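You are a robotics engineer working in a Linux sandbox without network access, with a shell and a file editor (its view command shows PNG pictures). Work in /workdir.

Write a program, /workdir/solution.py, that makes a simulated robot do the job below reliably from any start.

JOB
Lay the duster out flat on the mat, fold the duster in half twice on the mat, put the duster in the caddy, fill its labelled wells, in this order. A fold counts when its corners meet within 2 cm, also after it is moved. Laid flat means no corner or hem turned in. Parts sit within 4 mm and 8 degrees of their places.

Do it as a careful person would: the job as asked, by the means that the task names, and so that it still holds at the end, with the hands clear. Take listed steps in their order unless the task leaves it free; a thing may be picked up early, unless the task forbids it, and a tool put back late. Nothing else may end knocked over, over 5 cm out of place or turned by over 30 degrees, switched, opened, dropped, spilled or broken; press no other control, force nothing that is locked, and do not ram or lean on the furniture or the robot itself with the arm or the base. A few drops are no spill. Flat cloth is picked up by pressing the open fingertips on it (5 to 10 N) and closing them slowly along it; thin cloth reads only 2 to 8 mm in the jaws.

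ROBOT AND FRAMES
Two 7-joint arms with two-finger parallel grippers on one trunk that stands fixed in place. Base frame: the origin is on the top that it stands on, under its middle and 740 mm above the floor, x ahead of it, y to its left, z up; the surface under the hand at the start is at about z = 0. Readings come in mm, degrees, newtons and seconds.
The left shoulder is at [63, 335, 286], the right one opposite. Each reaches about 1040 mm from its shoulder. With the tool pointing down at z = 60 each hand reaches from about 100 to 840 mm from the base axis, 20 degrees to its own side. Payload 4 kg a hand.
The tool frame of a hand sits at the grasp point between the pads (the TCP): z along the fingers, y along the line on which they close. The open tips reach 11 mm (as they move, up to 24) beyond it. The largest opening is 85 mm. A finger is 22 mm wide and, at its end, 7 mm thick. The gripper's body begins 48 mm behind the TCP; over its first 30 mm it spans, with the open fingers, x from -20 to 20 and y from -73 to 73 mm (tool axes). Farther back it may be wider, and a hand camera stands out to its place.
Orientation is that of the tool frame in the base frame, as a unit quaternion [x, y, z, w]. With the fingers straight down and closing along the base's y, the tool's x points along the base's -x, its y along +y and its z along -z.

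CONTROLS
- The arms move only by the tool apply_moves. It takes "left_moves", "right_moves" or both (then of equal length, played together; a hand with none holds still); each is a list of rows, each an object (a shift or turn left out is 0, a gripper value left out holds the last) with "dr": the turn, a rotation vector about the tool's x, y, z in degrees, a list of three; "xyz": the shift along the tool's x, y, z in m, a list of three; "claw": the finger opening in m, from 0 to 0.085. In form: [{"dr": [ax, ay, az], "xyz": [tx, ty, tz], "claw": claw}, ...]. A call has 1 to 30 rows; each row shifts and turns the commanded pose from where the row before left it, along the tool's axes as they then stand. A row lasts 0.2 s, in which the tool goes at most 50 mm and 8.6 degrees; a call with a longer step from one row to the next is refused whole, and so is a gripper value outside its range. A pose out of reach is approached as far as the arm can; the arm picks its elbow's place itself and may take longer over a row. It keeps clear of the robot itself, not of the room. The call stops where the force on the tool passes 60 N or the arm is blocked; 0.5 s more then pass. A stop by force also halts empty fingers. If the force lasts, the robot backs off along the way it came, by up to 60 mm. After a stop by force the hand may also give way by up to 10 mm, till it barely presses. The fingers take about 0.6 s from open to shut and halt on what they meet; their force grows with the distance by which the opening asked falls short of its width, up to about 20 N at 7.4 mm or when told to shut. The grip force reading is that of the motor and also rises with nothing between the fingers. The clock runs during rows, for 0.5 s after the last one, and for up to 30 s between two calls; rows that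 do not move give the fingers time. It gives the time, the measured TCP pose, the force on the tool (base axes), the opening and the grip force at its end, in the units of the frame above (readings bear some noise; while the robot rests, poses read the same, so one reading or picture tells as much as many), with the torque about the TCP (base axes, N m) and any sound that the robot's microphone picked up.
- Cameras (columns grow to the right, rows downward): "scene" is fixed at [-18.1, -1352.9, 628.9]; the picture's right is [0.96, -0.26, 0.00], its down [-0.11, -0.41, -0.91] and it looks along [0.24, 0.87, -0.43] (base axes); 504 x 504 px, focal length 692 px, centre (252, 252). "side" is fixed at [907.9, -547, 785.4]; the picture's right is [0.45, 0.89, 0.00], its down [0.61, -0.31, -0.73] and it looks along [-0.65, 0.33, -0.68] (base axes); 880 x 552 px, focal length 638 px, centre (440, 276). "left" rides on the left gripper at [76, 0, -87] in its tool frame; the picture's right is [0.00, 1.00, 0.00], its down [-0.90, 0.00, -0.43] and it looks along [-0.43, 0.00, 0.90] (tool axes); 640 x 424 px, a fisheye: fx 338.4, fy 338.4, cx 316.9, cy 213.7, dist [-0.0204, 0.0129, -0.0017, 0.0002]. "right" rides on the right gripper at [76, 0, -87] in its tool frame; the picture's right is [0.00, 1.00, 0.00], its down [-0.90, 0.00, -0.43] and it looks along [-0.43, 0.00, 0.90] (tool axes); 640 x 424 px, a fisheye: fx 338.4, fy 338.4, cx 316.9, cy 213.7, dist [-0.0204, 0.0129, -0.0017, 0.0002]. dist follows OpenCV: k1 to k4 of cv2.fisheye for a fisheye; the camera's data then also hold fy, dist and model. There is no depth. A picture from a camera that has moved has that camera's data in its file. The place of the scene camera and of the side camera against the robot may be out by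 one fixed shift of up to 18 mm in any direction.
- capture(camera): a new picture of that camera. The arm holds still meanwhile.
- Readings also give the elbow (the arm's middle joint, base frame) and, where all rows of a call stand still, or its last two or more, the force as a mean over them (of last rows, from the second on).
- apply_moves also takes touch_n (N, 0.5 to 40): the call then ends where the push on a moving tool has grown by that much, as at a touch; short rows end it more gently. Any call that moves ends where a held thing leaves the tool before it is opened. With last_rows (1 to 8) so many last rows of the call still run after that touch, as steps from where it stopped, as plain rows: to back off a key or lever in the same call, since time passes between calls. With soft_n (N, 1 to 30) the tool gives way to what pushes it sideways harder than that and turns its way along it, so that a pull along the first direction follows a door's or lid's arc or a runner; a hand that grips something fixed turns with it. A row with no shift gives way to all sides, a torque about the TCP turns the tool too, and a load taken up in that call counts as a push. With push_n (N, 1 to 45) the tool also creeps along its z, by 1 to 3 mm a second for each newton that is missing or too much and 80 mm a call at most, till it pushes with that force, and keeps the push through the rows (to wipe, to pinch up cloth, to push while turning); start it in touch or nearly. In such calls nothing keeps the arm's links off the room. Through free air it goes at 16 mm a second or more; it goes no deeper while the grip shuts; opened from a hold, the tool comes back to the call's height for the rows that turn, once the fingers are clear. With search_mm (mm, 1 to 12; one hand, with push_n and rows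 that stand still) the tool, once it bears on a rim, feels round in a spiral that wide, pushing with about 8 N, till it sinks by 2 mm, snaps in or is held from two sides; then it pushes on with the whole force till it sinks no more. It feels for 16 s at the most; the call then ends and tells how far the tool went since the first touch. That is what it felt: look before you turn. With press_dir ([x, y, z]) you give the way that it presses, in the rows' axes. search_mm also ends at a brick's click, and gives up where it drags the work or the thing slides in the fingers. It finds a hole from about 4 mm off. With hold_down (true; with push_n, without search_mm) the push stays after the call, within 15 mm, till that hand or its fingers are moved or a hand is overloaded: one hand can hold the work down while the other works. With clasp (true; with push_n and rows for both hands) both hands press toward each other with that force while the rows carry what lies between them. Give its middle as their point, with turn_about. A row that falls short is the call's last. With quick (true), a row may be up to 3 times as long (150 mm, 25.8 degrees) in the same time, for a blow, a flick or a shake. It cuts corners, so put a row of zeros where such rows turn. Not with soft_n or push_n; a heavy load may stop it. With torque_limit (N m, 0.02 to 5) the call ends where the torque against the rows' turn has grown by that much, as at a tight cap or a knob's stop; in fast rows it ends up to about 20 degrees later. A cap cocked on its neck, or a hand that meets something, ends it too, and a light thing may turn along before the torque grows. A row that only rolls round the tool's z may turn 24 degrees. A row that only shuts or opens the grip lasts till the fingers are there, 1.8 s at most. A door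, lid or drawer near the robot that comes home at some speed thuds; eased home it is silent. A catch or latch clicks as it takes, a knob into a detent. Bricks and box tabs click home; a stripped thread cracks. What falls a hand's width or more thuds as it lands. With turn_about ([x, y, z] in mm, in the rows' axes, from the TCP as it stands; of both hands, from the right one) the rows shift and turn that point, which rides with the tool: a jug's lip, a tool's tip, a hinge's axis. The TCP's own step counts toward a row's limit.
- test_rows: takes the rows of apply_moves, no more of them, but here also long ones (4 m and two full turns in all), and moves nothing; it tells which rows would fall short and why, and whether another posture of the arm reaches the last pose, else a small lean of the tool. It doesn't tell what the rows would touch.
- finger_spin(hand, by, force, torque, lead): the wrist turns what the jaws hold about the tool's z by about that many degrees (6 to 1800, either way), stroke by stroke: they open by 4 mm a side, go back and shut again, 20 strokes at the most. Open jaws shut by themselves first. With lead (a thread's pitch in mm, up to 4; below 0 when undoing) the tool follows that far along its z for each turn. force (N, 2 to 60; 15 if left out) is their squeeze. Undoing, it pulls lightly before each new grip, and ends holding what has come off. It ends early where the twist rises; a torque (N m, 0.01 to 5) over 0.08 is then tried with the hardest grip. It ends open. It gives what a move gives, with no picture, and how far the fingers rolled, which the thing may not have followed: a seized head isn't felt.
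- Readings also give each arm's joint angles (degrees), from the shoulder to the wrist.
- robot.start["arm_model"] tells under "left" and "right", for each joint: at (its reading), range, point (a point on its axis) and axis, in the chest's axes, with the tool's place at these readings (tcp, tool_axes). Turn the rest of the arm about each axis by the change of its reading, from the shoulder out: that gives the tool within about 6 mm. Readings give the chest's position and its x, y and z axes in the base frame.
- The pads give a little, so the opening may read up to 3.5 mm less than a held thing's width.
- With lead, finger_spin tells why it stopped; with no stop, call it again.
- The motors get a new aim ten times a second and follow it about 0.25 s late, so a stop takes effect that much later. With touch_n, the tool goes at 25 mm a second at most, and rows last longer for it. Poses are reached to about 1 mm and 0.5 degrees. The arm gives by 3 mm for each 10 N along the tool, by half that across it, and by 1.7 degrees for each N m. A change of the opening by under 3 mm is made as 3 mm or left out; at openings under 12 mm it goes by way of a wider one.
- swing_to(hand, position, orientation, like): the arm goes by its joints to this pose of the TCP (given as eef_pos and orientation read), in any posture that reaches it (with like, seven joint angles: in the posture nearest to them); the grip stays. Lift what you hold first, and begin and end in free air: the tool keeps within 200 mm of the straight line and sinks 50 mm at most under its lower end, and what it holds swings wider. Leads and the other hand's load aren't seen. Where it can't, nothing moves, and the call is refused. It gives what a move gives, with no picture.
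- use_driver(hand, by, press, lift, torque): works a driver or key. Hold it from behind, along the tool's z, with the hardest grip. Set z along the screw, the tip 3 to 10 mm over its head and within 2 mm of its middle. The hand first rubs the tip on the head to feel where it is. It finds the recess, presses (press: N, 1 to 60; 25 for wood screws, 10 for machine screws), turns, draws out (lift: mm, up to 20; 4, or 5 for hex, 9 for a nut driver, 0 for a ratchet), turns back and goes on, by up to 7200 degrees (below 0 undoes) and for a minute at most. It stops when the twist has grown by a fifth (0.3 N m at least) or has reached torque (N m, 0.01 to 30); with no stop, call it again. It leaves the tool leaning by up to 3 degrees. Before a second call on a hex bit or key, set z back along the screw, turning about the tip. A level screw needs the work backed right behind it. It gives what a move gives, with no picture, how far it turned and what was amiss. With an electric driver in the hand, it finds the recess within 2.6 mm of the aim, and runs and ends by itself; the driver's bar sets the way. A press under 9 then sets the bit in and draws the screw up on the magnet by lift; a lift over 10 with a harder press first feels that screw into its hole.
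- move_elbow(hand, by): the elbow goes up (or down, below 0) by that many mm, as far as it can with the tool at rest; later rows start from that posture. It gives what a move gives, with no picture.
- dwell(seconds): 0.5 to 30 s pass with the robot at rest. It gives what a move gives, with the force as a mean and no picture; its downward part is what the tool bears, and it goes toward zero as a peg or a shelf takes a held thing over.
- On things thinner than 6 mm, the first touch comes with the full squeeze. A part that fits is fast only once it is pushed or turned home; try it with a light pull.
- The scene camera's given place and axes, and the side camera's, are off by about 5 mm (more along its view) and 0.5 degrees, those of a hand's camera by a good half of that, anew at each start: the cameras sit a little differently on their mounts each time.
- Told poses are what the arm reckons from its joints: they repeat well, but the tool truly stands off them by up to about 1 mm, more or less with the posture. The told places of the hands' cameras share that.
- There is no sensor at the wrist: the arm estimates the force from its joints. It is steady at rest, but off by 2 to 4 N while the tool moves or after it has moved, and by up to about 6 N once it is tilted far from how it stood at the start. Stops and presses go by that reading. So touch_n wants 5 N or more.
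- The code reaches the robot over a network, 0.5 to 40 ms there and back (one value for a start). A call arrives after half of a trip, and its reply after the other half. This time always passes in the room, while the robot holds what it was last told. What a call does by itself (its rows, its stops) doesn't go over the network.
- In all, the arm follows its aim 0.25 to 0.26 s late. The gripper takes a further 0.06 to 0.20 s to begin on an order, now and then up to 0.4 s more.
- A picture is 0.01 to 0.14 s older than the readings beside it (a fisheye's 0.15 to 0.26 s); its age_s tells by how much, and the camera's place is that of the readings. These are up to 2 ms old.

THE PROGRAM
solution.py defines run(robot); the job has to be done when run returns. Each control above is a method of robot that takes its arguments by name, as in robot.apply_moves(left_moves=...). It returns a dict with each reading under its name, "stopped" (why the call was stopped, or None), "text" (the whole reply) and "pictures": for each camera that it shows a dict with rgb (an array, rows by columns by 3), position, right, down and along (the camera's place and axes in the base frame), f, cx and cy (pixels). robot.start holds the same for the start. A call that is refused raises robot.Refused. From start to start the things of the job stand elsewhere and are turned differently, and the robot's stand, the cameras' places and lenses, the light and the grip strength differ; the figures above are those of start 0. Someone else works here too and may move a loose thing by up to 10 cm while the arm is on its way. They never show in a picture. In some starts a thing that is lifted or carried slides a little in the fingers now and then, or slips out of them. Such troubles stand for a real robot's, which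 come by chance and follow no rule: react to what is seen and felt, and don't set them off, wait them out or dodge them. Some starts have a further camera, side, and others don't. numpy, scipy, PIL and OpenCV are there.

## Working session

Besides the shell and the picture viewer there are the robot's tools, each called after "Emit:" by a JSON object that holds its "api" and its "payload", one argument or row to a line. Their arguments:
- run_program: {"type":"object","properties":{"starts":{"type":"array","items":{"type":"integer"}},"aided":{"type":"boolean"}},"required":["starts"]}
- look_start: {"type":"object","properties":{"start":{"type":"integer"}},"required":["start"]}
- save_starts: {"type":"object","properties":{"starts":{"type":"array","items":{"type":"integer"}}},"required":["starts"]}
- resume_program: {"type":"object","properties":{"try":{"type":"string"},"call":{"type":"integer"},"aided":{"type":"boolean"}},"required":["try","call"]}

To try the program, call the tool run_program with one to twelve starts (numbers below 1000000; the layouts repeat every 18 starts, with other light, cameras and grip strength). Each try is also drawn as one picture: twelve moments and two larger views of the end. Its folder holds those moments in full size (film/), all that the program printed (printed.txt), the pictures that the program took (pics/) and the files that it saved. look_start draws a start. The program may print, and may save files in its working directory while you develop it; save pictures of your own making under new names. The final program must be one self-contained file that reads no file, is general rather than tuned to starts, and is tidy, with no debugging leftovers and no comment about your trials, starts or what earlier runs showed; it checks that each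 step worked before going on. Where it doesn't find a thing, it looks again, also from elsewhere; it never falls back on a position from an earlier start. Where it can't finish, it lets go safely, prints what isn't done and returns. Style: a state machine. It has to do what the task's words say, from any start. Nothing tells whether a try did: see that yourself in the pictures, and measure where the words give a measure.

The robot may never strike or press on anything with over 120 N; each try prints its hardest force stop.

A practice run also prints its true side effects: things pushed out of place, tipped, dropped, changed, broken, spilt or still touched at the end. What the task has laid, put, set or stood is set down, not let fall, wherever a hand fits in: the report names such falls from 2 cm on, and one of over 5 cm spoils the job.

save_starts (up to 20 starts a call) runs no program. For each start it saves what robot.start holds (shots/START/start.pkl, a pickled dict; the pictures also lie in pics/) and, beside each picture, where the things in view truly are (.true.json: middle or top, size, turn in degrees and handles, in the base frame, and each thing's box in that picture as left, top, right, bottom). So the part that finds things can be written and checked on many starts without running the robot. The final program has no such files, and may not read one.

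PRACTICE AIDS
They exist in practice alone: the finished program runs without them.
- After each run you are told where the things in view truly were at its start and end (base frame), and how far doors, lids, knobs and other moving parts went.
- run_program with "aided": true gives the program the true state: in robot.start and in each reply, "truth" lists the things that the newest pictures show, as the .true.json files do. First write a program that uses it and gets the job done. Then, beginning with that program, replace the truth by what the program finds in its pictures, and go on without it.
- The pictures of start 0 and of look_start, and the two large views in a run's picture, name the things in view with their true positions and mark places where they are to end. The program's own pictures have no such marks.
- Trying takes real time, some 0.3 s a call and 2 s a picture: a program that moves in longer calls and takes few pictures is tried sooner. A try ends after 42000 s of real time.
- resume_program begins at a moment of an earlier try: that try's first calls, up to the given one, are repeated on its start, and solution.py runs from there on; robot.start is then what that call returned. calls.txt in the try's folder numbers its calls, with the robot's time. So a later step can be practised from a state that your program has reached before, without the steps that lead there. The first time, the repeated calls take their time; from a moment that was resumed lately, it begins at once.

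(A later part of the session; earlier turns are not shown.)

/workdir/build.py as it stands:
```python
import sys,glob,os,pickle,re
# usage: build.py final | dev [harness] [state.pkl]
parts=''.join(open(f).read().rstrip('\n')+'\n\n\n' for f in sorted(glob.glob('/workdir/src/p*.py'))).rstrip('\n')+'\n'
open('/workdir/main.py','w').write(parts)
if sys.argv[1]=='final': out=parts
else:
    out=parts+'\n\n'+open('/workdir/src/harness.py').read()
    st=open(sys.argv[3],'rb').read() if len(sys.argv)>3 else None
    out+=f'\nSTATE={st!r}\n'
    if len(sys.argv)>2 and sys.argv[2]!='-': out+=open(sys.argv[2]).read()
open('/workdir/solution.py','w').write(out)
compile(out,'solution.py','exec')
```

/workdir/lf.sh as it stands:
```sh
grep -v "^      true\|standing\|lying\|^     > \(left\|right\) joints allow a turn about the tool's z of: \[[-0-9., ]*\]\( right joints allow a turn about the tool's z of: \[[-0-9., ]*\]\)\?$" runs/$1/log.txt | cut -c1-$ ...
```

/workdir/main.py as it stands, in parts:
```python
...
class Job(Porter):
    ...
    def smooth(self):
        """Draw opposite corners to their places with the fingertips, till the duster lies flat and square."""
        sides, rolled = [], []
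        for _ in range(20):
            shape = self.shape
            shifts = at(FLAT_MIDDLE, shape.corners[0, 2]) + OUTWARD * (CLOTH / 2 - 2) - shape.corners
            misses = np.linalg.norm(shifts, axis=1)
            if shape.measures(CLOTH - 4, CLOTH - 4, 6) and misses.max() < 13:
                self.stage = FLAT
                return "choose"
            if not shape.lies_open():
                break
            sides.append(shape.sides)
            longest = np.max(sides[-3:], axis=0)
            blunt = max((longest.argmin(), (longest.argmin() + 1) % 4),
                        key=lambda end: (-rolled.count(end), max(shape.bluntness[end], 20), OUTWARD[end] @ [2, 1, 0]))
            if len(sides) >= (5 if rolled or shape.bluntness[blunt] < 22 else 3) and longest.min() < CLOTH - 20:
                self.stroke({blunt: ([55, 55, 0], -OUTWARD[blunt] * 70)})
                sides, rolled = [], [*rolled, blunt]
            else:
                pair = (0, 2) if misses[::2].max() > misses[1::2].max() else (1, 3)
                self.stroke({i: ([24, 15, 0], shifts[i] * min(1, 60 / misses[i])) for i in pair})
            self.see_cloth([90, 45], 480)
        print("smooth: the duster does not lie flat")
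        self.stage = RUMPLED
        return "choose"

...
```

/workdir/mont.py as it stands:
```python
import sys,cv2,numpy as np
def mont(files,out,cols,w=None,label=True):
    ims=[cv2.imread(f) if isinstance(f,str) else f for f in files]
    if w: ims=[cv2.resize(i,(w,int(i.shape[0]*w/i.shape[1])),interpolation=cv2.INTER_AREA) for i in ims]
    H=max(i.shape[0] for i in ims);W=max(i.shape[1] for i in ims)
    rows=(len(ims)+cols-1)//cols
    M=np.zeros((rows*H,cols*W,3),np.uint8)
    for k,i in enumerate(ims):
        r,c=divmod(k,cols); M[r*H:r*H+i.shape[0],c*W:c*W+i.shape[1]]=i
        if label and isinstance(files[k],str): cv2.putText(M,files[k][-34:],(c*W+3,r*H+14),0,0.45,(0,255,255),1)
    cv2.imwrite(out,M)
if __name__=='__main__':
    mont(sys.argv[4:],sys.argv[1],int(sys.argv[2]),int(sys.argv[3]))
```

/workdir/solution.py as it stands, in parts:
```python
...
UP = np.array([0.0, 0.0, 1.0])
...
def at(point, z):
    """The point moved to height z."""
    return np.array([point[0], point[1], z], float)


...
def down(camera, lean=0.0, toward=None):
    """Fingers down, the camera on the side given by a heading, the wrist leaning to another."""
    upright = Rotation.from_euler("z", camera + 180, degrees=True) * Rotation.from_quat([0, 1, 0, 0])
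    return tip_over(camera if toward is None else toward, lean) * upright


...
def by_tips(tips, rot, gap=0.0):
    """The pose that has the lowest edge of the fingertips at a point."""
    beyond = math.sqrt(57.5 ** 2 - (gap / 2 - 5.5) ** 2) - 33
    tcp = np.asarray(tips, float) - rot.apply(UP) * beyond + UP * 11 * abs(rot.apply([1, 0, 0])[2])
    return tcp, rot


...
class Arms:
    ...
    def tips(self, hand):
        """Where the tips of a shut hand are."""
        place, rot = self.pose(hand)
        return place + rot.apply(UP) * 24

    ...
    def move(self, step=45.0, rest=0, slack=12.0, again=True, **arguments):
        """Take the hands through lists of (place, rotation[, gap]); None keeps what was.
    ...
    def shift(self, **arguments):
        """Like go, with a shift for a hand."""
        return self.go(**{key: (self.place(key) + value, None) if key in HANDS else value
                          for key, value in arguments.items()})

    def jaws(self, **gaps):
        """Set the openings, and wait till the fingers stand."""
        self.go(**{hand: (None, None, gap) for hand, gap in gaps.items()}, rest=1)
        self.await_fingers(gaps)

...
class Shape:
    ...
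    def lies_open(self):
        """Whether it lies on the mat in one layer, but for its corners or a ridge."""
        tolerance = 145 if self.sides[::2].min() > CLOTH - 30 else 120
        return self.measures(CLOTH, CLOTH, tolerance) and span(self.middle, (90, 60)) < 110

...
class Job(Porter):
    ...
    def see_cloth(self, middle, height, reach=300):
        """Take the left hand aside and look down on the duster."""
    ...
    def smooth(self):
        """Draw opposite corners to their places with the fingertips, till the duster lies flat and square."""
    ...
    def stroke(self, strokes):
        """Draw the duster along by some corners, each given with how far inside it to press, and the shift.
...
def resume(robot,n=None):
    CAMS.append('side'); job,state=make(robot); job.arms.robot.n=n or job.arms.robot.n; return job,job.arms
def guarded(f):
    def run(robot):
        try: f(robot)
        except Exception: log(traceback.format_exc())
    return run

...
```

Emit:
{"api": "resume_program", "payload": {
  "try": "192_start165",
  "call": 99,
  "aided": true
}}

```text
start 165: the program ran to its end; ended at 247 s after 23 calls; force stops 0; side effects: none; picture: runs/196_start165/film.png
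truly, at the start (base frame, mm): duster middle [456.0, -515.0, 17.0], its own corners [[326.0, -582.0, 12.0], [513.0, -657.0, 5.0], [578.0, -510.0, 5.0], [387.0, -388.0, 5.0]], 35% lying open; mat top [110.0, -103.0, 2.0], turned 45.0 degrees; caddy top [454.0, -515.0, 4.0], turned 67.0 degrees; caddy middle [469.0, -479.0, 13.0], turned -23.0 degrees; tool oil dropper middle [194.0, -448.0, 54.0], turned -1.0 degrees; polish tin middle [360.0, -206.0, 24.0], turned 28.0 degrees; grease stick middle [229.0, -393.0, 40.0], turned -55.0 degrees; round brush middle [353.0, -293.0, 53.0], turned -21.0 degrees; deep twenty-four socket middle [584.0, -682.0, 33.0], turned -57.0 degrees; short thirty-two socket middle [524.0, -744.0, 19.0], turned 151.0 degrees; tall socket extension middle [638.0, -740.0, 63.0], turned -75.0 degrees; spark plug socket middle [641.0, -624.0, 32.0], turned -66.0 degrees; deep eighteen socket middle [576.0, -797.0, 33.0], turned 165.0 degrees; deep twenty-seven socket middle [698.0, -679.0, 33.0], turned -60.0 degrees; drive adaptor middle [705.0, -565.0, 20.0], turned -58.0 degrees; short twenty-four socket middle [756.0, -619.0, 19.0], turned 175.0 degrees
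truly, at the end (base frame, mm): duster middle [235.0, -109.0, 9.0], its own corners [[-5.0, -146.0, 4.0], [317.0, -309.0, 1.0], [362.0, -157.0, 28.0], [244.0, 110.0, 5.0]], 68% lying open; mat top [110.0, -103.0, 2.0], turned 45.0 degrees; caddy top [454.0, -515.0, 4.0], turned 67.0 degrees; caddy middle [469.0, -479.0, 13.0], turned -23.0 degrees; tool oil dropper middle [592.0, -144.0, 54.0], turned 14.0 degrees; polish tin middle [712.0, -329.0, 23.0], turned 28.0 degrees; grease stick middle [642.0, -194.0, 40.0], turned 35.0 degrees; round brush middle [694.0, -247.0, 53.0], turned -21.0 degrees
smooth: the duster does not lie flat
```

```bash
cd /workdir; sh lf.sh 196_start165 | grep "own\|cloth\|Error\|Trouble\|ap l" | cut -c1-140 | head -70
```

```text
#100 t=204.4 ap l [-74.  266.9 299.9] F=[ 0.6 -1.  -0.9] gap=85.1 J=[ 34  -4 -11 112  -1  72   1] 
      own [[-90, -128, 5], [262, -102, 1], [254, 196, 1], [-97, 223, 3]] D 484/484 open 0.92 top 21.0
#101 capture right own [[-90, -128, 5], [262, -102, 1], [254, 196, 1], [-97, 223, 3]] D 484/484 open 0.92 top 21.0
   cloth [[-85, -126], [264, -99], [260, 224], [-90, 221]] sides [350.1 323.7 349.3 347.3] area 0.862 blunt [15.6 18.4 14.1 17. ]
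#103 t=210.3 ap l [204.5 170.8  30. ] F=[ 0.8 -0.4 -0.4] gap=35.6 J=[ 50  51  -9  82  10  48 -18] 
      own [[-90, -128, 5], [262, -102, 1], [255, 196, 1], [-97, 223, 3]] D 484/484 open 0.92 top 21.0
#104 t=211.2 ap l [203.6 171.1  29.4] F=[1.1 0.  0.7] gap=32.7 J=[ 50  51  -9  82  10  48 -18] 
#105 t=211.9 ap l [204.6 171.3  30.5] F=[-1.6  0.1 -1.4] gap=32.7 J=[ 50  51 -10  82  10  48 -17] 
#106 t=219.8 ap l [206.1 171.7  28.1] F=[0.1 1.2 4.8] gap=0.0 J=[ 50  51  -9  82  10  47 -17] 
      own [[-90, -128, 5], [263, -102, 1], [256, 178, 1], [-95, 225, 3]] D 484/485 open 0.9 top 21.0
#107 t=221.1 ap l [204.8 171.4  28.1] F=[0.5 0.4 2. ] gap=0.0 J=[ 50  51  -9  83  10  47 -18] 
      own [[-90, -128, 5], [263, -102, 1], [255, 178, 1], [-95, 225, 3]] D 484/485 open 0.9 top 21.0
#108 t=222.4 ap l [204.4 170.9  27.5] F=[ 1.  -1.   0.7] gap=36.0 J=[ 50  51 -10  82  10  47 -17] 
      own [[-89, -127, 5], [264, -102, 1], [255, 198, 1], [-95, 225, 3]] D 486/486 open 0.92 top 21.0
#109 t=223.2 ap l [205.1 171.5  29.8] F=[ 0.9 -0.1 -0.8] gap=36.0 J=[ 50  51 -10  82  10  48 -17] 
      own [[-89, -127, 5], [264, -102, 1], [254, 197, 1], [-95, 225, 3]] D 486/486 open 0.92 top 21.0
#110 t=227.1 ap l [206.8 172.   28. ] F=[-0.2  0.8  5.7] gap=0.0 J=[ 50  51  -9  82  10  47 -18] 
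      own [[-87, -127, 5], [267, -98, 1], [257, 176, 1], [-95, 226, 3]] D 486/486 open 0.9 top 21.0
#111 t=228.4 ap l [205.3 171.3  28.2] F=[ 2.1 -0.4  1.7] gap=0.0 J=[ 50  51  -9  82  10  47 -18] 
      own [[-87, -127, 5], [267, -98, 1], [255, 175, 1], [-95, 226, 3]] D 486/486 open 0.9 top 21.0
#112 t=229.7 ap l [205.3 171.6  27.4] F=[ 0.8  0.1 -0.1] gap=38.9 J=[ 50  51  -9  82  10  47 -18] 
      own [[-86, -127, 5], [267, -98, 1], [255, 199, 1], [-95, 226, 3]] D 486/486 open 0.92 top 21.0
#113 t=230.4 ap l [204.6 170.7  30.1] F=[-1.4 -0.4 -0.8] gap=38.9 J=[ 50  51  -9  82  10  48 -17] 
#114 t=234.7 ap l [206.3 170.9  28. ] F=[-0.1  0.8  5.2] gap=2.0 J=[ 50  51  -9  82  10  47 -18] 
      own [[-72, -124, 5], [280, -75, 1], [256, 184, 1], [-95, 228, 3]] D 482/482 open 0.87 top 28.0
#115 t=236.0 ap l [206.1 170.8  28.1] F=[1.4 1.  2.8] gap=2.0 J=[ 50  51  -9  82  10  47 -18] 
#116 t=238.6 ap l [188.7 156.8 152.4] F=[ 1.2 -0.1 -0.2] gap=2.0 J=[ 51  40 -11  79   8  62 -18] 
      own [[-51, -112, 5], [294, -6, 1], [250, 168, 64], [-56, 244, 4]] D 430/430 open 0.7 top 144.0
#117 capture scene own [[-51, -112, 5], [294, -6, 1], [250, 168, 64], [-56, 244, 4]] D 430/430 open 0.7 top 144.0
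#118 t=241.5 ap l [135.5 100.6  36.4] F=[ 1.1  0.4 -0.3] gap=2.0 J=[ 59  46  -9  93   9  42 -27] 
      own [[-51, -112, 4], [292, 1, 1], [207, 129, 38], [-54, 245, 4]] D 424/424 open 0.67 top 50.0
#119 t=242.8 ap l [135.6 100.6  36.4] F=[ 0.8  0.4 -0.6] gap=36.0 J=[ 59  46  -9  93   9  42 -27] 
      own [[-51, -112, 4], [292, 1, 1], [213, 139, 29], [-55, 245, 5]] D 424/424 open 0.68 top 45.0
#120 t=244.1 ap l [135.1 100.  136.5] F=[-0.1 -0.7  0.6] gap=36.0 J=[ 58  37 -11  88   8  56 -26] 
      own [[-51, -112, 4], [292, 1, 1], [216, 140, 28], [-56, 245, 5]] D 425/425 open 0.68 top 45.0
#121 t=247.2 ap l [-73.8 268.6 299.9] F=[ 1.  -0.7  0.1] gap=85.1 J=[ 36  -4  -8 112  -1  72   1] 
#122 capture right own [[-51, -112, 4], [292, 1, 1], [216, 140, 28], [-56, 245, 5]] D 425/425 open 0.68 top 45.0
   cloth [[-45, -107], [294, 5], [128, 218], [-54, 247]] sides [357.5 270.  184.5 354.8] area 0.649 blunt [14.8 17.5 40.7 17.9]
```

```bash
cd /workdir; python mont.py a.png 3 640 $(ls runs/196_start165/pics/*.png | tail -3) 2>&1 | tail -1
```

```text
(no output)
```

View /workdir/a.png

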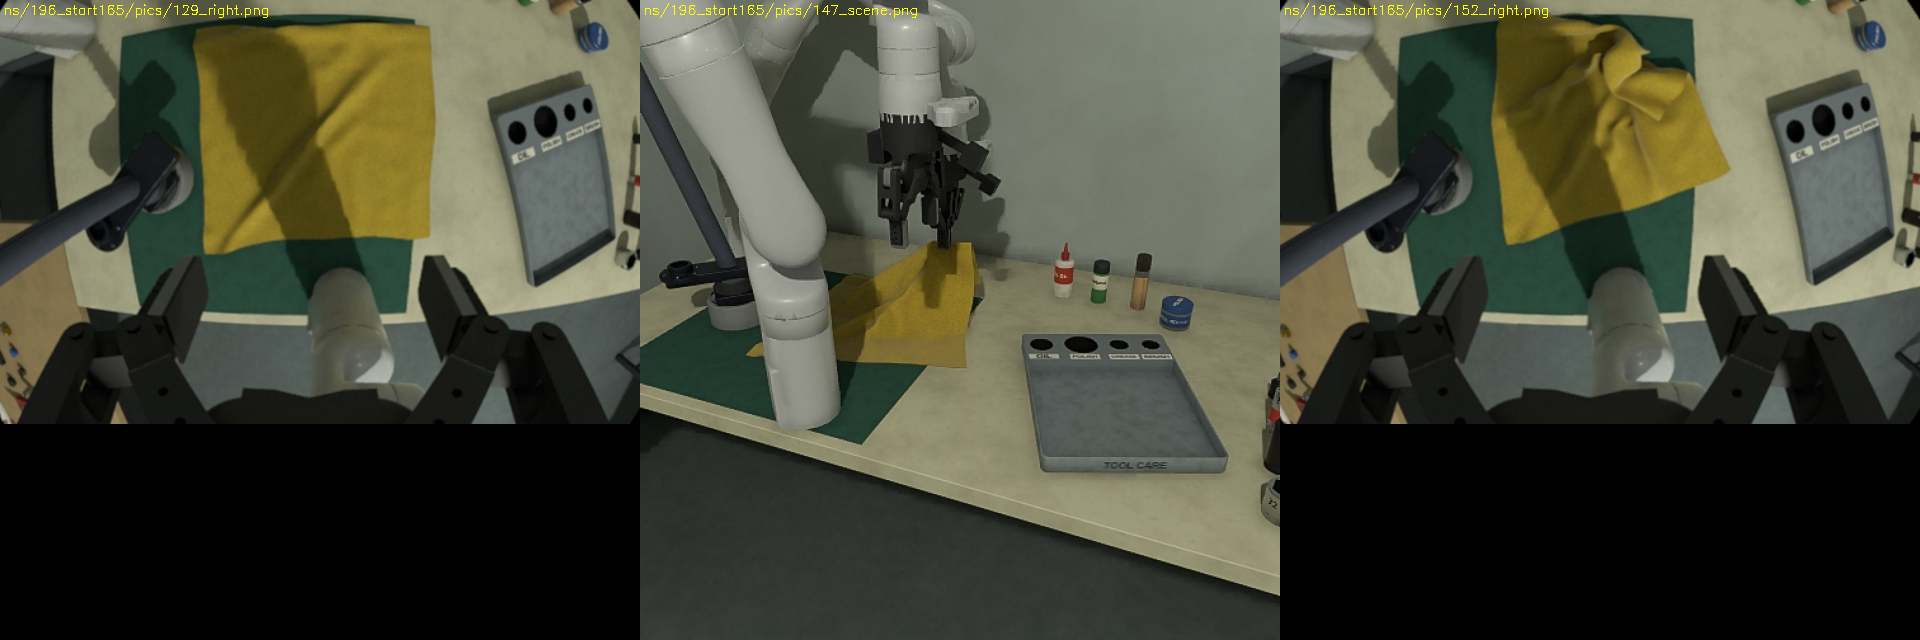

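```bash
cd /workdir; cat > x22.py <<'E'
def x(robot):
    job,arms=resume(robot,115)
    place=at(arms.tips('left'),0); rot=down(0)
    arms.move(left=[by_tips(at(place+[0,0,0],90),rot)],step=25,rest=4)
    arms.robot.capture(camera='left')
    arms.move(left=[by_tips(at(place+[0,0,0],60),rot),by_tips(at(place+[0,-45,0],12),rot)],step=15,rest=1)
    arms.jaws(left=36)
    arms.shift(left=UP*100)
    job.see_cloth([90,45],480)
    job.smooth()
run=guarded(x)
E
python build.py dev x22.py runs/192_start165/state_078_smooth.pkl; sed -i 's/for _ in range(20):/for _ in range(4):/' solution.py
```

```text
(no output)
```

Emit:
{"api": "resume_program", "payload": {
  "try": "196_start165",
  "call": 115,
  "aided": true
}}

```text
start 165: the program ran to its end; ended at 246 s after 7 calls; force stops 0; side effects: none; picture: runs/197_start165/film.png
truly, at the start (base frame, mm): duster middle [456.0, -515.0, 17.0], its own corners [[326.0, -582.0, 12.0], [513.0, -657.0, 5.0], [578.0, -510.0, 5.0], [387.0, -388.0, 5.0]], 35% lying open; mat top [110.0, -103.0, 2.0], turned 45.0 degrees; caddy top [454.0, -515.0, 4.0], turned 67.0 degrees; caddy middle [469.0, -479.0, 13.0], turned -23.0 degrees; tool oil dropper middle [194.0, -448.0, 54.0], turned -1.0 degrees; polish tin middle [360.0, -206.0, 24.0], turned 28.0 degrees; grease stick middle [229.0, -393.0, 40.0], turned -55.0 degrees; round brush middle [353.0, -293.0, 53.0], turned -21.0 degrees; deep twenty-four socket middle [584.0, -682.0, 33.0], turned -57.0 degrees; short thirty-two socket middle [524.0, -744.0, 19.0], turned 151.0 degrees; tall socket extension middle [638.0, -740.0, 63.0], turned -75.0 degrees; spark plug socket middle [641.0, -624.0, 32.0], turned -66.0 degrees; deep eighteen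 socket middle [576.0, -797.0, 33.0], turned 165.0 degrees; deep twenty-seven socket middle [698.0, -679.0, 33.0], turned -60.0 degrees; drive adaptor middle [705.0, -565.0, 20.0], turned -58.0 degrees; short twenty-four socket middle [756.0, -619.0, 19.0], turned 175.0 degrees
truly, at the end (base frame, mm): duster middle [246.0, -115.0, 7.0], its own corners [[-8.0, -142.0, 4.0], [299.0, -330.0, 1.0], [427.0, -162.0, 4.0], [236.0, 118.0, 3.0]], 76% lying open; mat top [110.0, -103.0, 2.0], turned 45.0 degrees; caddy top [454.0, -515.0, 4.0], turned 67.0 degrees; caddy middle [469.0, -479.0, 13.0], turned -23.0 degrees; tool oil dropper middle [592.0, -144.0, 54.0], turned 14.0 degrees; polish tin middle [712.0, -329.0, 23.0], turned 28.0 degrees; grease stick middle [642.0, -194.0, 40.0], turned 35.0 degrees; round brush middle [694.0, -247.0, 53.0], turned -21.0 degrees
smooth: the duster does not lie flat
```

```bash
cd /workdir; sh lf.sh 197_start165 | grep "own\|cloth\|Error\|Trouble" | cut -c1-140 | head -70;  python mont.py a.png 3 640 $(ls runs/197_start165/pics/*.png | tail -6) 2>&1 | tail -1
```

```text
      own [[-58, -112, 4], [293, -33, 1], [265, 180, 23], [-71, 244, 3]] D 458/458 open 0.76 top 104.0
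#117 capture left own [[-58, -112, 4], [293, -33, 1], [265, 180, 23], [-71, 244, 3]] D 458/458 open 0.76 top 104.0
      own [[-57, -112, 4], [294, -27, 1], [266, 174, 14], [-67, 245, 3]] D 452/452 open 0.75 top 34.0
      own [[-56, -111, 4], [294, -27, 1], [266, 182, 4], [-67, 245, 3]] D 452/452 open 0.76 top 33.0
#122 capture right own [[-56, -111, 4], [294, -27, 1], [266, 182, 4], [-67, 245, 3]] D 452/452 open 0.76 top 33.0
   cloth [[-51, -109], [296, -27], [277, 179], [-62, 245]] sides [356.9 206.6 345.3 354.7] area 0.718 blunt [14.1 18.4 18.4 15.5]
```

View /workdir/a.png

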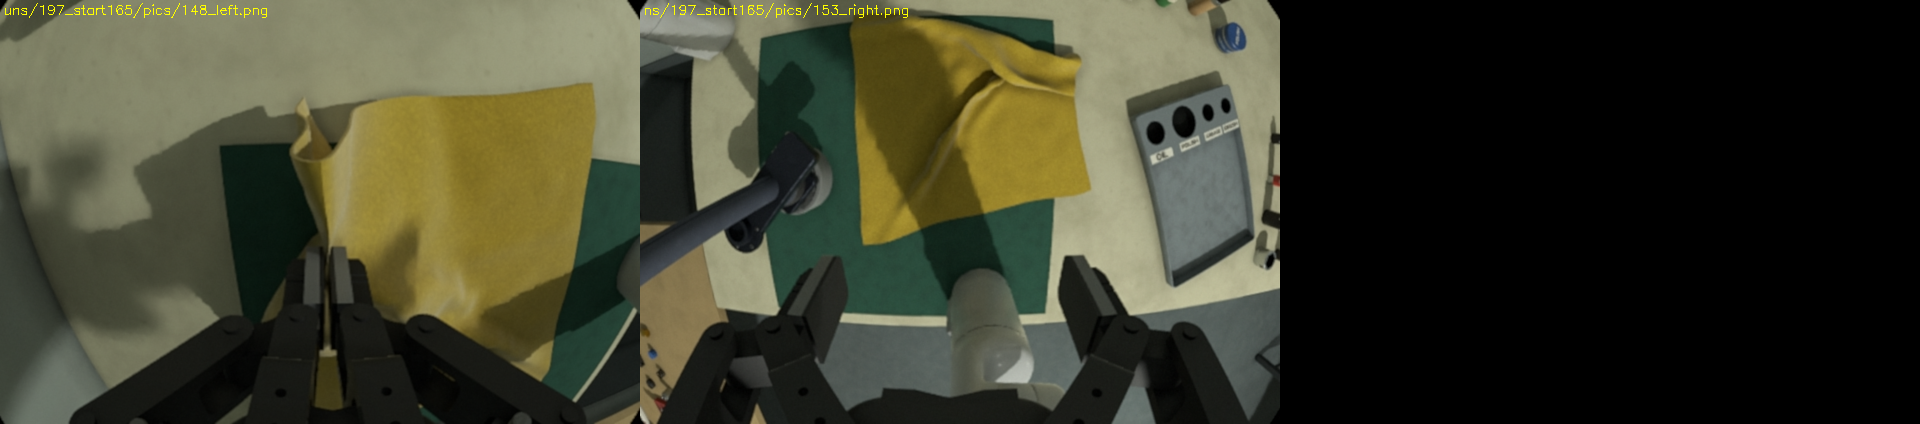

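```bash
cd /workdir; cat > x22.py <<'E'
def x(robot):
    job,arms=resume(robot,122)
    job.see_cloth([90,45],480)
    job.smooth()
run=guarded(x)
E
python build.py dev x22.py runs/192_start165/state_078_smooth.pkl; sed -i 's/for _ in range(20):/for _ in range(6):/; s/tolerance = 145 if/tolerance = 175 if/' solution.py
```

```text
(no output)
```

Emit:
{"api": "resume_program", "payload": {
  "try": "197_start165",
  "call": 122,
  "aided": true
}}

```text
start 165: the program ran to its end; ended at 307 s after 27 calls; force stops 0; side effects: none; picture: runs/198_start165/film.png
truly, at the start (base frame, mm): duster middle [456.0, -515.0, 17.0], its own corners [[326.0, -582.0, 12.0], [513.0, -657.0, 5.0], [578.0, -510.0, 5.0], [387.0, -388.0, 5.0]], 35% lying open; mat top [110.0, -103.0, 2.0], turned 45.0 degrees; caddy top [454.0, -515.0, 4.0], turned 67.0 degrees; caddy middle [469.0, -479.0, 13.0], turned -23.0 degrees; tool oil dropper middle [194.0, -448.0, 54.0], turned -1.0 degrees; polish tin middle [360.0, -206.0, 24.0], turned 28.0 degrees; grease stick middle [229.0, -393.0, 40.0], turned -55.0 degrees; round brush middle [353.0, -293.0, 53.0], turned -21.0 degrees; deep twenty-four socket middle [584.0, -682.0, 33.0], turned -57.0 degrees; short thirty-two socket middle [524.0, -744.0, 19.0], turned 151.0 degrees; tall socket extension middle [638.0, -740.0, 63.0], turned -75.0 degrees; spark plug socket middle [641.0, -624.0, 32.0], turned -66.0 degrees; deep eighteen socket middle [576.0, -797.0, 33.0], turned 165.0 degrees; deep twenty-seven socket middle [698.0, -679.0, 33.0], turned -60.0 degrees; drive adaptor middle [705.0, -565.0, 20.0], turned -58.0 degrees; short twenty-four socket middle [756.0, -619.0, 19.0], turned 175.0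 degrees
truly, at the end (base frame, mm): duster middle [189.0, -122.0, 10.0], its own corners [[-56.0, -127.0, 4.0], [222.0, -354.0, 1.0], [306.0, -197.0, 3.0], [202.0, 122.0, 5.0]], 76% lying open; mat top [110.0, -103.0, 2.0], turned 45.0 degrees; caddy top [454.0, -515.0, 4.0], turned 67.0 degrees; caddy middle [469.0, -479.0, 13.0], turned -23.0 degrees; tool oil dropper middle [592.0, -144.0, 54.0], turned 14.0 degrees; polish tin middle [712.0, -329.0, 23.0], turned 28.0 degrees; grease stick middle [642.0, -194.0, 40.0], turned 35.0 degrees; round brush middle [694.0, -247.0, 53.0], turned -21.0 degrees
smooth: the duster does not lie flat
```

```bash
cd /workdir; sh lf.sh 198_start165 | grep "capture\|cloth\|Error\|Trouble" | cut -c1-140 | head -70;  python mont.py a.png 3 640 $(ls runs/198_start165/pics/*.png | tail -6) 2>&1 | tail -1
```

```text
#124 capture right own [[-56, -111, 4], [294, -27, 1], [266, 182, 4], [-67, 245, 3]] D 452/452 open 0.76 top 33.0
   cloth [[-51, -109], [296, -27], [277, 178], [-62, 245]] sides [357.3 205.9 345.1 354.4] area 0.718 blunt [14.9 17.7 19.1 17. ]
#129 capture right own [[-54, -118, 4], [288, -44, 1], [250, 206, 1], [-102, 225, 3]] D 474/474 open 0.84 top 33.0
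   cloth [[-50, -117], [290, -44], [253, 234], [-94, 224]] sides [348.2 281.  346.3 342.9] area 0.797 blunt [13.6 17.8 14.2 17.2]
#134 capture right own [[-56, -120, 4], [281, -64, 1], [251, 210, 1], [-101, 228, 4]] D 481/481 open 0.86 top 28.0
   cloth [[-52, -117], [283, -63], [252, 238], [-95, 227]] sides [339.4 302.2 347.5 346.9] area 0.825 blunt [15.  16.4 12.8 13.6]
#139 capture right own [[-64, -123, 4], [275, -84, 1], [255, 215, 2], [-99, 229, 4]] D 488/488 open 0.91 top 22.0
   cloth [[-60, -121], [278, -82], [256, 242], [-92, 229]] sides [339.8 325.1 348.  351.2] area 0.863 blunt [15.6 15.6 12.8 15.6]
#144 capture right own [[-98, -132, 4], [259, -124, 1], [257, 199, 1], [-98, 226, 5]] D 500/500 open 0.95 top 19.0
   cloth [[-94, -131], [261, -123], [264, 210], [-92, 225]] sides [355.  333.5 355.8 356.8] area 0.911 blunt [14.1 17.  18.4 15.6]
#149 capture right own [[-100, -134, 4], [257, -98, 1], [205, 72, 3], [-94, 224, 5]] D 476/476 open 0.76 top 63.0
   cloth [[-96, -132], [258, -98], [213, 91], [-87, 225]] sides [355.7 194.6 328.5 357.2] area 0.722 blunt [14.1 19.8 52.3 15.6]
```

View /workdir/a.png

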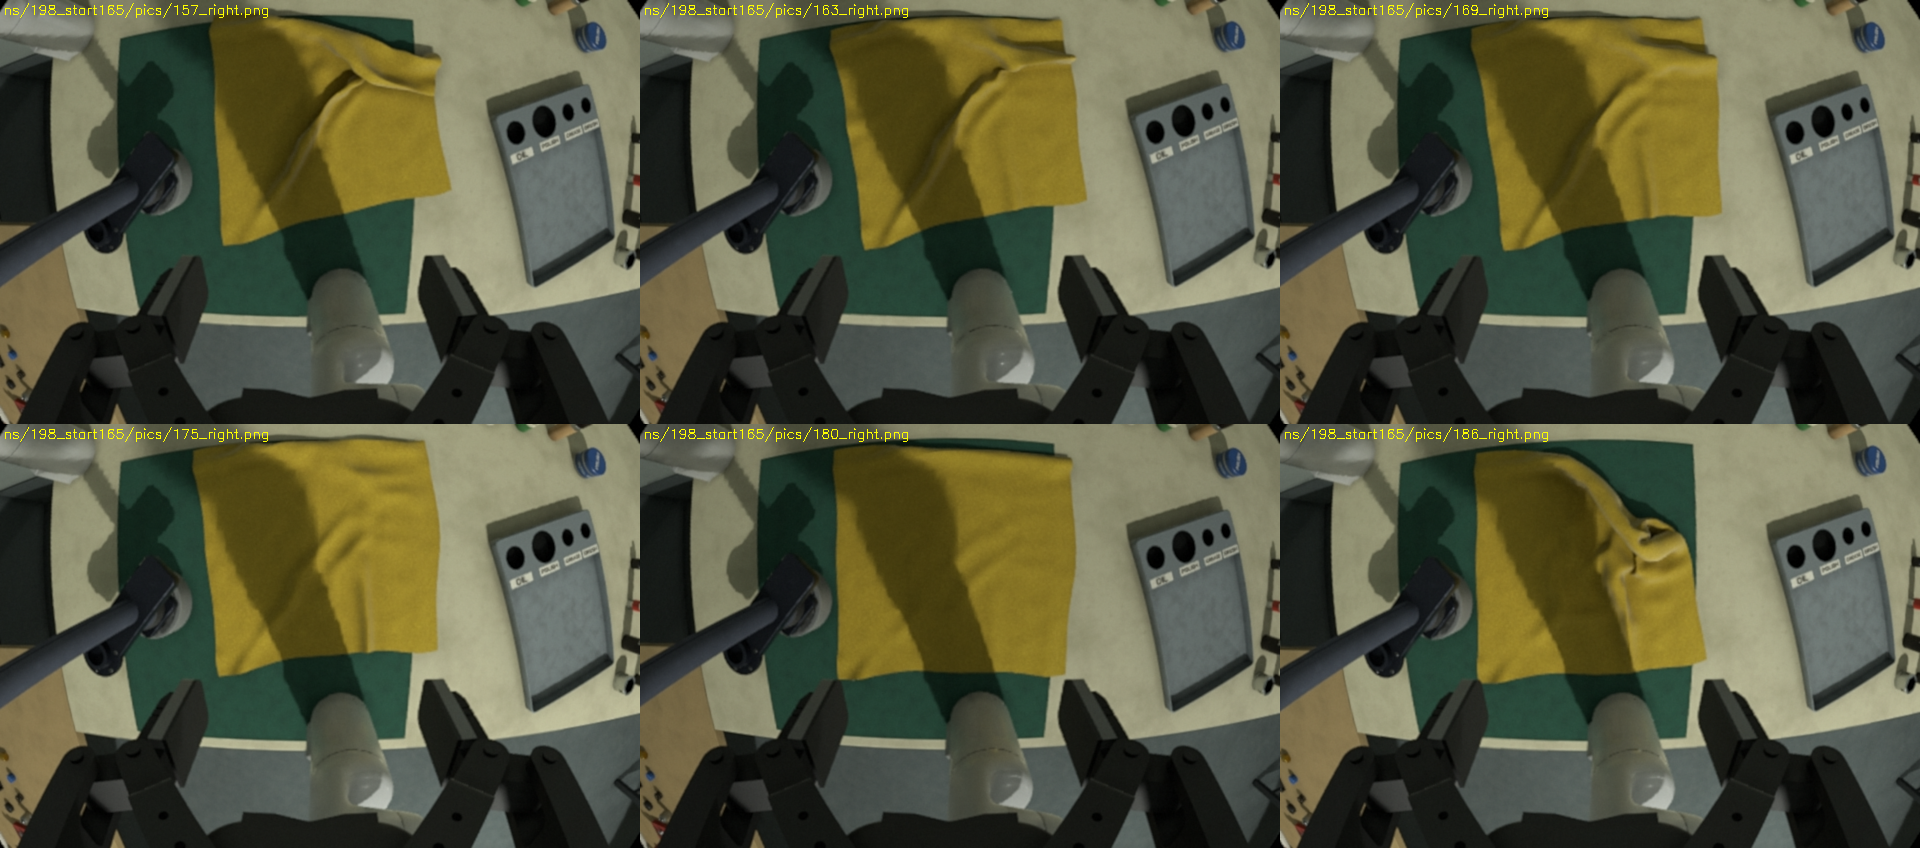

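```bash
cd /workdir; cat > x22.py <<'E'
def x(robot):
    job,arms=resume(robot,99)
    job.see_cloth([90,45],480)
    job.stroke({2:([40,14,0],np.array([0,-60.,0]))})
    job.see_cloth([90,45],480)
    job.smooth()
run=guarded(x)
E
python build.py dev x22.py runs/192_start165/state_078_smooth.pkl; sed -i 's/for _ in range(20):/for _ in range(3):/; s/tolerance = 145 if/tolerance = 175 if/' solution.py
```

```text
(no output)
```

Emit:
{"api": "resume_program", "payload": {
  "try": "197_start165",
  "call": 99,
  "aided": true
}}

```text
start 165: the program ran to its end; ended at 252 s after 22 calls; force stops 0; side effects: none; picture: runs/199_start165/film.png
truly, at the start (base frame, mm): duster middle [456.0, -515.0, 17.0], its own corners [[326.0, -582.0, 12.0], [513.0, -657.0, 5.0], [578.0, -510.0, 5.0], [387.0, -388.0, 5.0]], 35% lying open; mat top [110.0, -103.0, 2.0], turned 45.0 degrees; caddy top [454.0, -515.0, 4.0], turned 67.0 degrees; caddy middle [469.0, -479.0, 13.0], turned -23.0 degrees; tool oil dropper middle [194.0, -448.0, 54.0], turned -1.0 degrees; polish tin middle [360.0, -206.0, 24.0], turned 28.0 degrees; grease stick middle [229.0, -393.0, 40.0], turned -55.0 degrees; round brush middle [353.0, -293.0, 53.0], turned -21.0 degrees; deep twenty-four socket middle [584.0, -682.0, 33.0], turned -57.0 degrees; short thirty-two socket middle [524.0, -744.0, 19.0], turned 151.0 degrees; tall socket extension middle [638.0, -740.0, 63.0], turned -75.0 degrees; spark plug socket middle [641.0, -624.0, 32.0], turned -66.0 degrees; deep eighteen socket middle [576.0, -797.0, 33.0], turned 165.0 degrees; deep twenty-seven socket middle [698.0, -679.0, 33.0], turned -60.0 degrees; drive adaptor middle [705.0, -565.0, 20.0], turned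 -58.0 degrees; short twenty-four socket middle [756.0, -619.0, 19.0], turned 175.0 degrees
truly, at the end (base frame, mm): duster middle [217.0, -119.0, 4.0], its own corners [[-43.0, -133.0, 4.0], [224.0, -361.0, 1.0], [429.0, -145.0, 1.0], [200.0, 121.0, 3.0]], 91% lying open; mat top [110.0, -103.0, 2.0], turned 45.0 degrees; caddy top [454.0, -515.0, 4.0], turned 67.0 degrees; caddy middle [469.0, -479.0, 13.0], turned -23.0 degrees; tool oil dropper middle [592.0, -144.0, 54.0], turned 14.0 degrees; polish tin middle [712.0, -329.0, 23.0], turned 28.0 degrees; grease stick middle [642.0, -194.0, 40.0], turned 35.0 degrees; round brush middle [694.0, -247.0, 53.0], turned -21.0 degrees
smooth: the duster does not lie flat
```

```bash
cd /workdir; sh lf.sh 199_start165 | grep "own\|cloth\|Error\|Trouble" | cut -c1-140 | head -70; sh lf.sh 198_start165 | awk '/^#140/{f=1} /^#145/{f=0} f' | cut -c1-140
```

```text
      own [[-90, -128, 5], [262, -102, 1], [254, 196, 1], [-97, 223, 3]] D 484/484 open 0.92 top 21.0
#101 capture right own [[-90, -128, 5], [262, -102, 1], [254, 196, 1], [-97, 223, 3]] D 484/484 open 0.92 top 21.0
   cloth [[-85, -126], [264, -99], [260, 224], [-90, 221]] sides [350.1 323.7 349.3 347.3] area 0.862 blunt [15.6 18.4 14.1 17. ]
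      own [[-93, -128, 4], [264, -104, 1], [253, 137, 1], [-83, 230, 4]] D 481/481 open 0.84 top 27.0
      own [[-93, -128, 4], [264, -104, 1], [255, 142, 1], [-83, 231, 4]] D 482/482 open 0.86 top 26.0
#106 capture right own [[-93, -128, 4], [264, -104, 1], [255, 142, 1], [-83, 231, 4]] D 482/482 open 0.86 top 26.0
   cloth [[-88, -125], [266, -102], [266, 170], [-77, 231]] sides [354.6 271.6 348.9 356.1] area 0.821 blunt [15.6 17.  15.6 16.2]
      own [[-93, -128, 4], [264, -104, 1], [256, 143, 1], [-83, 231, 4]] D 482/482 open 0.86 top 22.0
      own [[-99, -132, 11], [258, -78, 1], [251, 194, 1], [-91, 226, 4]] D 478/478 open 0.86 top 22.0
      own [[-88, -127, 4], [261, -77, 1], [251, 197, 1], [-93, 226, 4]] D 469/469 open 0.86 top 21.0
#111 capture right own [[-88, -127, 4], [261, -77, 1], [251, 197, 1], [-93, 226, 4]] D 469/469 open 0.86 top 21.0
   cloth [[-84, -124], [263, -76], [260, 225], [-86, 226]] sides [349.5 301.6 345.5 349.8] area 0.811 blunt [15.6 17.  15.6 15.6]
      own [[-88, -127, 4], [261, -77, 1], [251, 197, 1], [-94, 227, 6]] D 469/469 open 0.86 top 21.0
      own [[-105, -134, 3], [256, -134, 1], [252, 165, 1], [-101, 224, 9]] D 506/506 open 0.95 top 19.0
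      own [[-104, -135, 3], [253, -132, 1], [252, 167, 1], [-100, 223, 4]] D 500/500 open 0.94 top 21.0
#116 capture right own [[-104, -135, 3], [253, -132, 1], [252, 167, 1], [-100, 223, 4]] D 500/500 open 0.94 top 21.0
   cloth [[-100, -132], [255, -129], [259, 195], [-94, 222]] sides [355.4 323.8 353.6 353.9] area 0.903 blunt [17.  17.  17.  15.6]
      own [[-99, -134, 11], [260, -104, 1], [256, 194, 1], [-95, 221, 4]] D 483/483 open 0.91 top 20.0
      own [[-87, -129, 4], [263, -102, 1], [255, 196, 1], [-95, 222, 3]] D 483/483 open 0.91 top 21.0
#121 capture right own [[-87, -129, 4], [263, -102, 1], [255, 196, 1], [-95, 222, 3]] D 483/483 open 0.91 top 21.0
   cloth [[-83, -128], [265, -100], [260, 223], [-88, 220]] sides [349.1 323.  348.  348.1] area 0.861 blunt [14.1 17.  15.6 17. ]
#140 t=286.0 ap l [-71.8 210.4  30.6] F=[ 0.8 -0.7  1.1] gap=0.0 J=[ 48  33 -11 133  14  20 -26] 
#140 t=286.0 ap r [257.5 -64.8  31.8] F=[ 0.7 -1.   1.6] gap=0.0 J=[-18  41 -18 128  12  41 -10] 
      own [[-64, -123, 4], [275, -84, 1], [255, 215, 2], [-99, 231, 6]] D 489/489 open 0.91 top 21.0
#141 t=289.7 ap l [-73.9 205.1  28.1] F=[-0.6  1.1  7.8] gap=0.0 J=[ 50  33 -10 133  14  19 -27] 
#141 t=289.7 ap r [ 239.6 -115.5   29.4] F=[-0.1 -0.4  2.2] gap=0.0 J=[-22  40 -15 137  15  34  -8] 
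      own [[-98, -132, 4], [260, -127, 1], [258, 199, 1], [-100, 226, 7]] D 503/503 open 0.96 top 19.0
#142 t=292.4 ap l [ -4.7 247.3 166.9] F=[ 1.8 -0.9  0. ] gap=0.0 J=[ 35  16 -17 117   7  48 -11] 
#142 t=292.4 ap r [130.5  16.5 148.8] F=[1.3 1.1 2.9] gap=0.0 J=[ 17  16 -30 128   8  54 -53] 
      own [[-98, -132, 4], [259, -124, 1], [257, 199, 1], [-98, 226, 5]] D 500/500 open 0.95 top 19.0
#143 t=294.5 ap l [-75.2 266.9 299.9] F=[ 0.4 -0.4  0.1] gap=85.1 J=[ 28  -4 -16 112  -2  72   2] 
#143 t=294.5 ap r [ 84.4 -13.4 378.2] F=[1.4 1.  1.8] gap=85.1 J=[ 27 -29 -15 113  -8  82   5] 
#144 capture right own [[-98, -132, 4], [259, -124, 1], [257, 199, 1], [-98, 226, 5]] D 500/500 open 0.95 top 19.0
   cloth [[-94, -131], [261, -123], [264, 210], [-92, 225]] sides [355.  333.5 355.8 356.8] area 0.911 blunt [14.1 17.  18.4 15.6]
```

```bash
cd /workdir; cat > x22.py <<'E'
def x(robot):
    job,arms=resume(robot,99)
    job.see_cloth([90,45],480)
    job.stroke({2:([24,15,0],np.array([0,50.,0]))})
    job.see_cloth([90,45],480)
    job.stroke({2:([40,75,0],np.array([0,-80.,0]))})
    job.see_cloth([90,45],480)
    job.smooth()
run=guarded(x)
E
python build.py dev x22.py runs/192_start165/state_078_smooth.pkl; sed -i 's/for _ in range(20):/for _ in range(4):/; s/tolerance = 145 if/tolerance = 175 if/' solution.py
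```

```text
(no output)
```

Emit:
{"api": "resume_program", "payload": {
  "try": "197_start165",
  "call": 99,
  "aided": true
}}

```text
start 165: the program ran to its end; ended at 275 s after 32 calls; force stops 0; side effects: none; picture: runs/200_start165/film.png
truly, at the start (base frame, mm): duster middle [456.0, -515.0, 17.0], its own corners [[326.0, -582.0, 12.0], [513.0, -657.0, 5.0], [578.0, -510.0, 5.0], [387.0, -388.0, 5.0]], 35% lying open; mat top [110.0, -103.0, 2.0], turned 45.0 degrees; caddy top [454.0, -515.0, 4.0], turned 67.0 degrees; caddy middle [469.0, -479.0, 13.0], turned -23.0 degrees; tool oil dropper middle [194.0, -448.0, 54.0], turned -1.0 degrees; polish tin middle [360.0, -206.0, 24.0], turned 28.0 degrees; grease stick middle [229.0, -393.0, 40.0], turned -55.0 degrees; round brush middle [353.0, -293.0, 53.0], turned -21.0 degrees; deep twenty-four socket middle [584.0, -682.0, 33.0], turned -57.0 degrees; short thirty-two socket middle [524.0, -744.0, 19.0], turned 151.0 degrees; tall socket extension middle [638.0, -740.0, 63.0], turned -75.0 degrees; spark plug socket middle [641.0, -624.0, 32.0], turned -66.0 degrees; deep eighteen socket middle [576.0, -797.0, 33.0], turned 165.0 degrees; deep twenty-seven socket middle [698.0, -679.0, 33.0], turned -60.0 degrees; drive adaptor middle [705.0, -565.0, 20.0], turned -58.0 degrees; short twenty-four socket middle [756.0, -619.0, 19.0], turned 175.0 degrees
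truly, at the end (base frame, mm): duster middle [203.0, -127.0, 4.0], its own corners [[-56.0, -125.0, 4.0], [197.0, -379.0, 1.0], [421.0, -157.0, 1.0], [201.0, 123.0, 5.0]], 95% lying open; mat top [110.0, -103.0, 2.0], turned 45.0 degrees; caddy top [454.0, -515.0, 4.0], turned 67.0 degrees; caddy middle [469.0, -479.0, 13.0], turned -23.0 degrees; tool oil dropper middle [592.0, -144.0, 54.0], turned 14.0 degrees; polish tin middle [712.0, -329.0, 23.0], turned 28.0 degrees; grease stick middle [642.0, -194.0, 40.0], turned 35.0 degrees; round brush middle [694.0, -247.0, 53.0], turned -21.0 degrees
smooth: the duster does not lie flat
```

```bash
cd /workdir; sh lf.sh 200_start165 | grep "own\|cloth\|Error\|Trouble" | cut -c1-140 | head -70
```

```text
      own [[-90, -128, 5], [262, -102, 1], [254, 196, 1], [-97, 223, 3]] D 484/484 open 0.92 top 21.0
#101 capture right own [[-90, -128, 5], [262, -102, 1], [254, 196, 1], [-97, 223, 3]] D 484/484 open 0.92 top 21.0
   cloth [[-85, -126], [264, -99], [260, 224], [-90, 221]] sides [350.1 323.7 349.3 347.3] area 0.862 blunt [15.6 18.4 14.1 17. ]
      own [[-52, -115, 5], [298, -47, 1], [254, 243, 1], [-95, 235, 3]] D 483/484 open 0.91 top 22.0
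      own [[-52, -115, 5], [298, -47, 1], [253, 246, 1], [-95, 235, 3]] D 483/484 open 0.91 top 22.0
#106 capture right own [[-52, -115, 5], [298, -47, 1], [253, 246, 1], [-95, 235, 3]] D 483/484 open 0.91 top 22.0
   cloth [[-48, -112], [301, -45], [257, 270], [-89, 235]] sides [355.2 318.4 347.3 349.3] area 0.864 blunt [15.  15.  13.6 14.2]
      own [[-52, -115, 5], [298, -47, 1], [253, 246, 1], [-95, 235, 3]] D 483/484 open 0.92 top 22.0
      own [[-53, -115, 4], [298, -47, 1], [273, 192, 1], [-74, 243, 4]] D 472/472 open 0.8 top 39.0
      own [[-53, -115, 4], [298, -47, 1], [274, 183, 1], [-74, 243, 4]] D 472/472 open 0.82 top 38.0
#111 capture right own [[-53, -115, 4], [298, -47, 1], [274, 183, 1], [-74, 243, 4]] D 472/472 open 0.82 top 38.0
   cloth [[-49, -113], [300, -46], [281, 197], [-69, 243]] sides [355.5 244.2 352.9 356.1] area 0.782 blunt [14.2 17.7 18.4 14.2]
      own [[-53, -115, 4], [298, -47, 1], [274, 183, 1], [-74, 243, 6]] D 472/472 open 0.82 top 38.0
      own [[-54, -120, 5], [293, -59, 1], [252, 199, 1], [-100, 221, 5]] D 483/483 open 0.85 top 32.0
      own [[-54, -120, 5], [293, -59, 1], [252, 199, 1], [-100, 221, 4]] D 483/483 open 0.86 top 32.0
#116 capture right own [[-54, -120, 5], [293, -59, 1], [252, 199, 1], [-100, 221, 4]] D 483/483 open 0.86 top 32.0
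   cloth [[-51, -118], [295, -58], [256, 226], [-92, 220]] sides [351.2 286.3 348.9 340. ] area 0.814 blunt [15.  16.4 15.  16.4]
      own [[-54, -120, 5], [293, -59, 1], [252, 199, 1], [-100, 223, 6]] D 483/484 open 0.86 top 32.0
      own [[-57, -122, 5], [285, -71, 1], [253, 199, 1], [-100, 226, 7]] D 487/487 open 0.87 top 29.0
      own [[-57, -122, 5], [285, -71, 1], [254, 200, 1], [-98, 227, 5]] D 486/486 open 0.87 top 29.0
#121 capture right own [[-57, -122, 5], [285, -71, 1], [254, 200, 1], [-98, 227, 5]] D 486/486 open 0.87 top 29.0
   cloth [[-54, -120], [287, -69], [257, 229], [-93, 228]] sides [344.6 299.1 349.1 350.2] area 0.835 blunt [14.2 16.4 15.  15. ]
      own [[-57, -122, 5], [285, -71, 1], [254, 200, 1], [-98, 227, 6]] D 486/486 open 0.87 top 29.0
      own [[-78, -129, 4], [270, -106, 1], [256, 194, 1], [-99, 225, 7]] D 496/496 open 0.92 top 20.0
      own [[-78, -129, 5], [271, -105, 1], [255, 194, 1], [-98, 226, 5]] D 496/496 open 0.92 top 21.0
#126 capture right own [[-78, -129, 5], [271, -105, 1], [255, 194, 1], [-98, 226, 5]] D 496/496 open 0.92 top 21.0
   cloth [[-75, -127], [272, -102], [259, 224], [-93, 226]] sides [348.  325.6 352.3 354. ] area 0.886 blunt [13.5 17.  17.  13.5]
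      own [[-78, -129, 5], [271, -105, 1], [255, 194, 1], [-98, 226, 6]] D 496/496 open 0.92 top 21.0
      own [[-102, -133, 4], [259, -136, 1], [258, 182, 1], [-97, 226, 8]] D 507/507 open 0.95 top 18.0
      own [[-102, -133, 4], [257, -134, 1], [258, 182, 1], [-95, 224, 5]] D 502/502 open 0.95 top 20.0
#131 capture right own [[-102, -133, 4], [257, -134, 1], [258, 182, 1], [-95, 224, 5]] D 502/502 open 0.95 top 20.0
   cloth [[-98, -131], [259, -132], [269, 196], [-88, 225]] sides [357.  328.1 358.3 356. ] area 0.906 blunt [15.6 15.6 17.  15.6]
```

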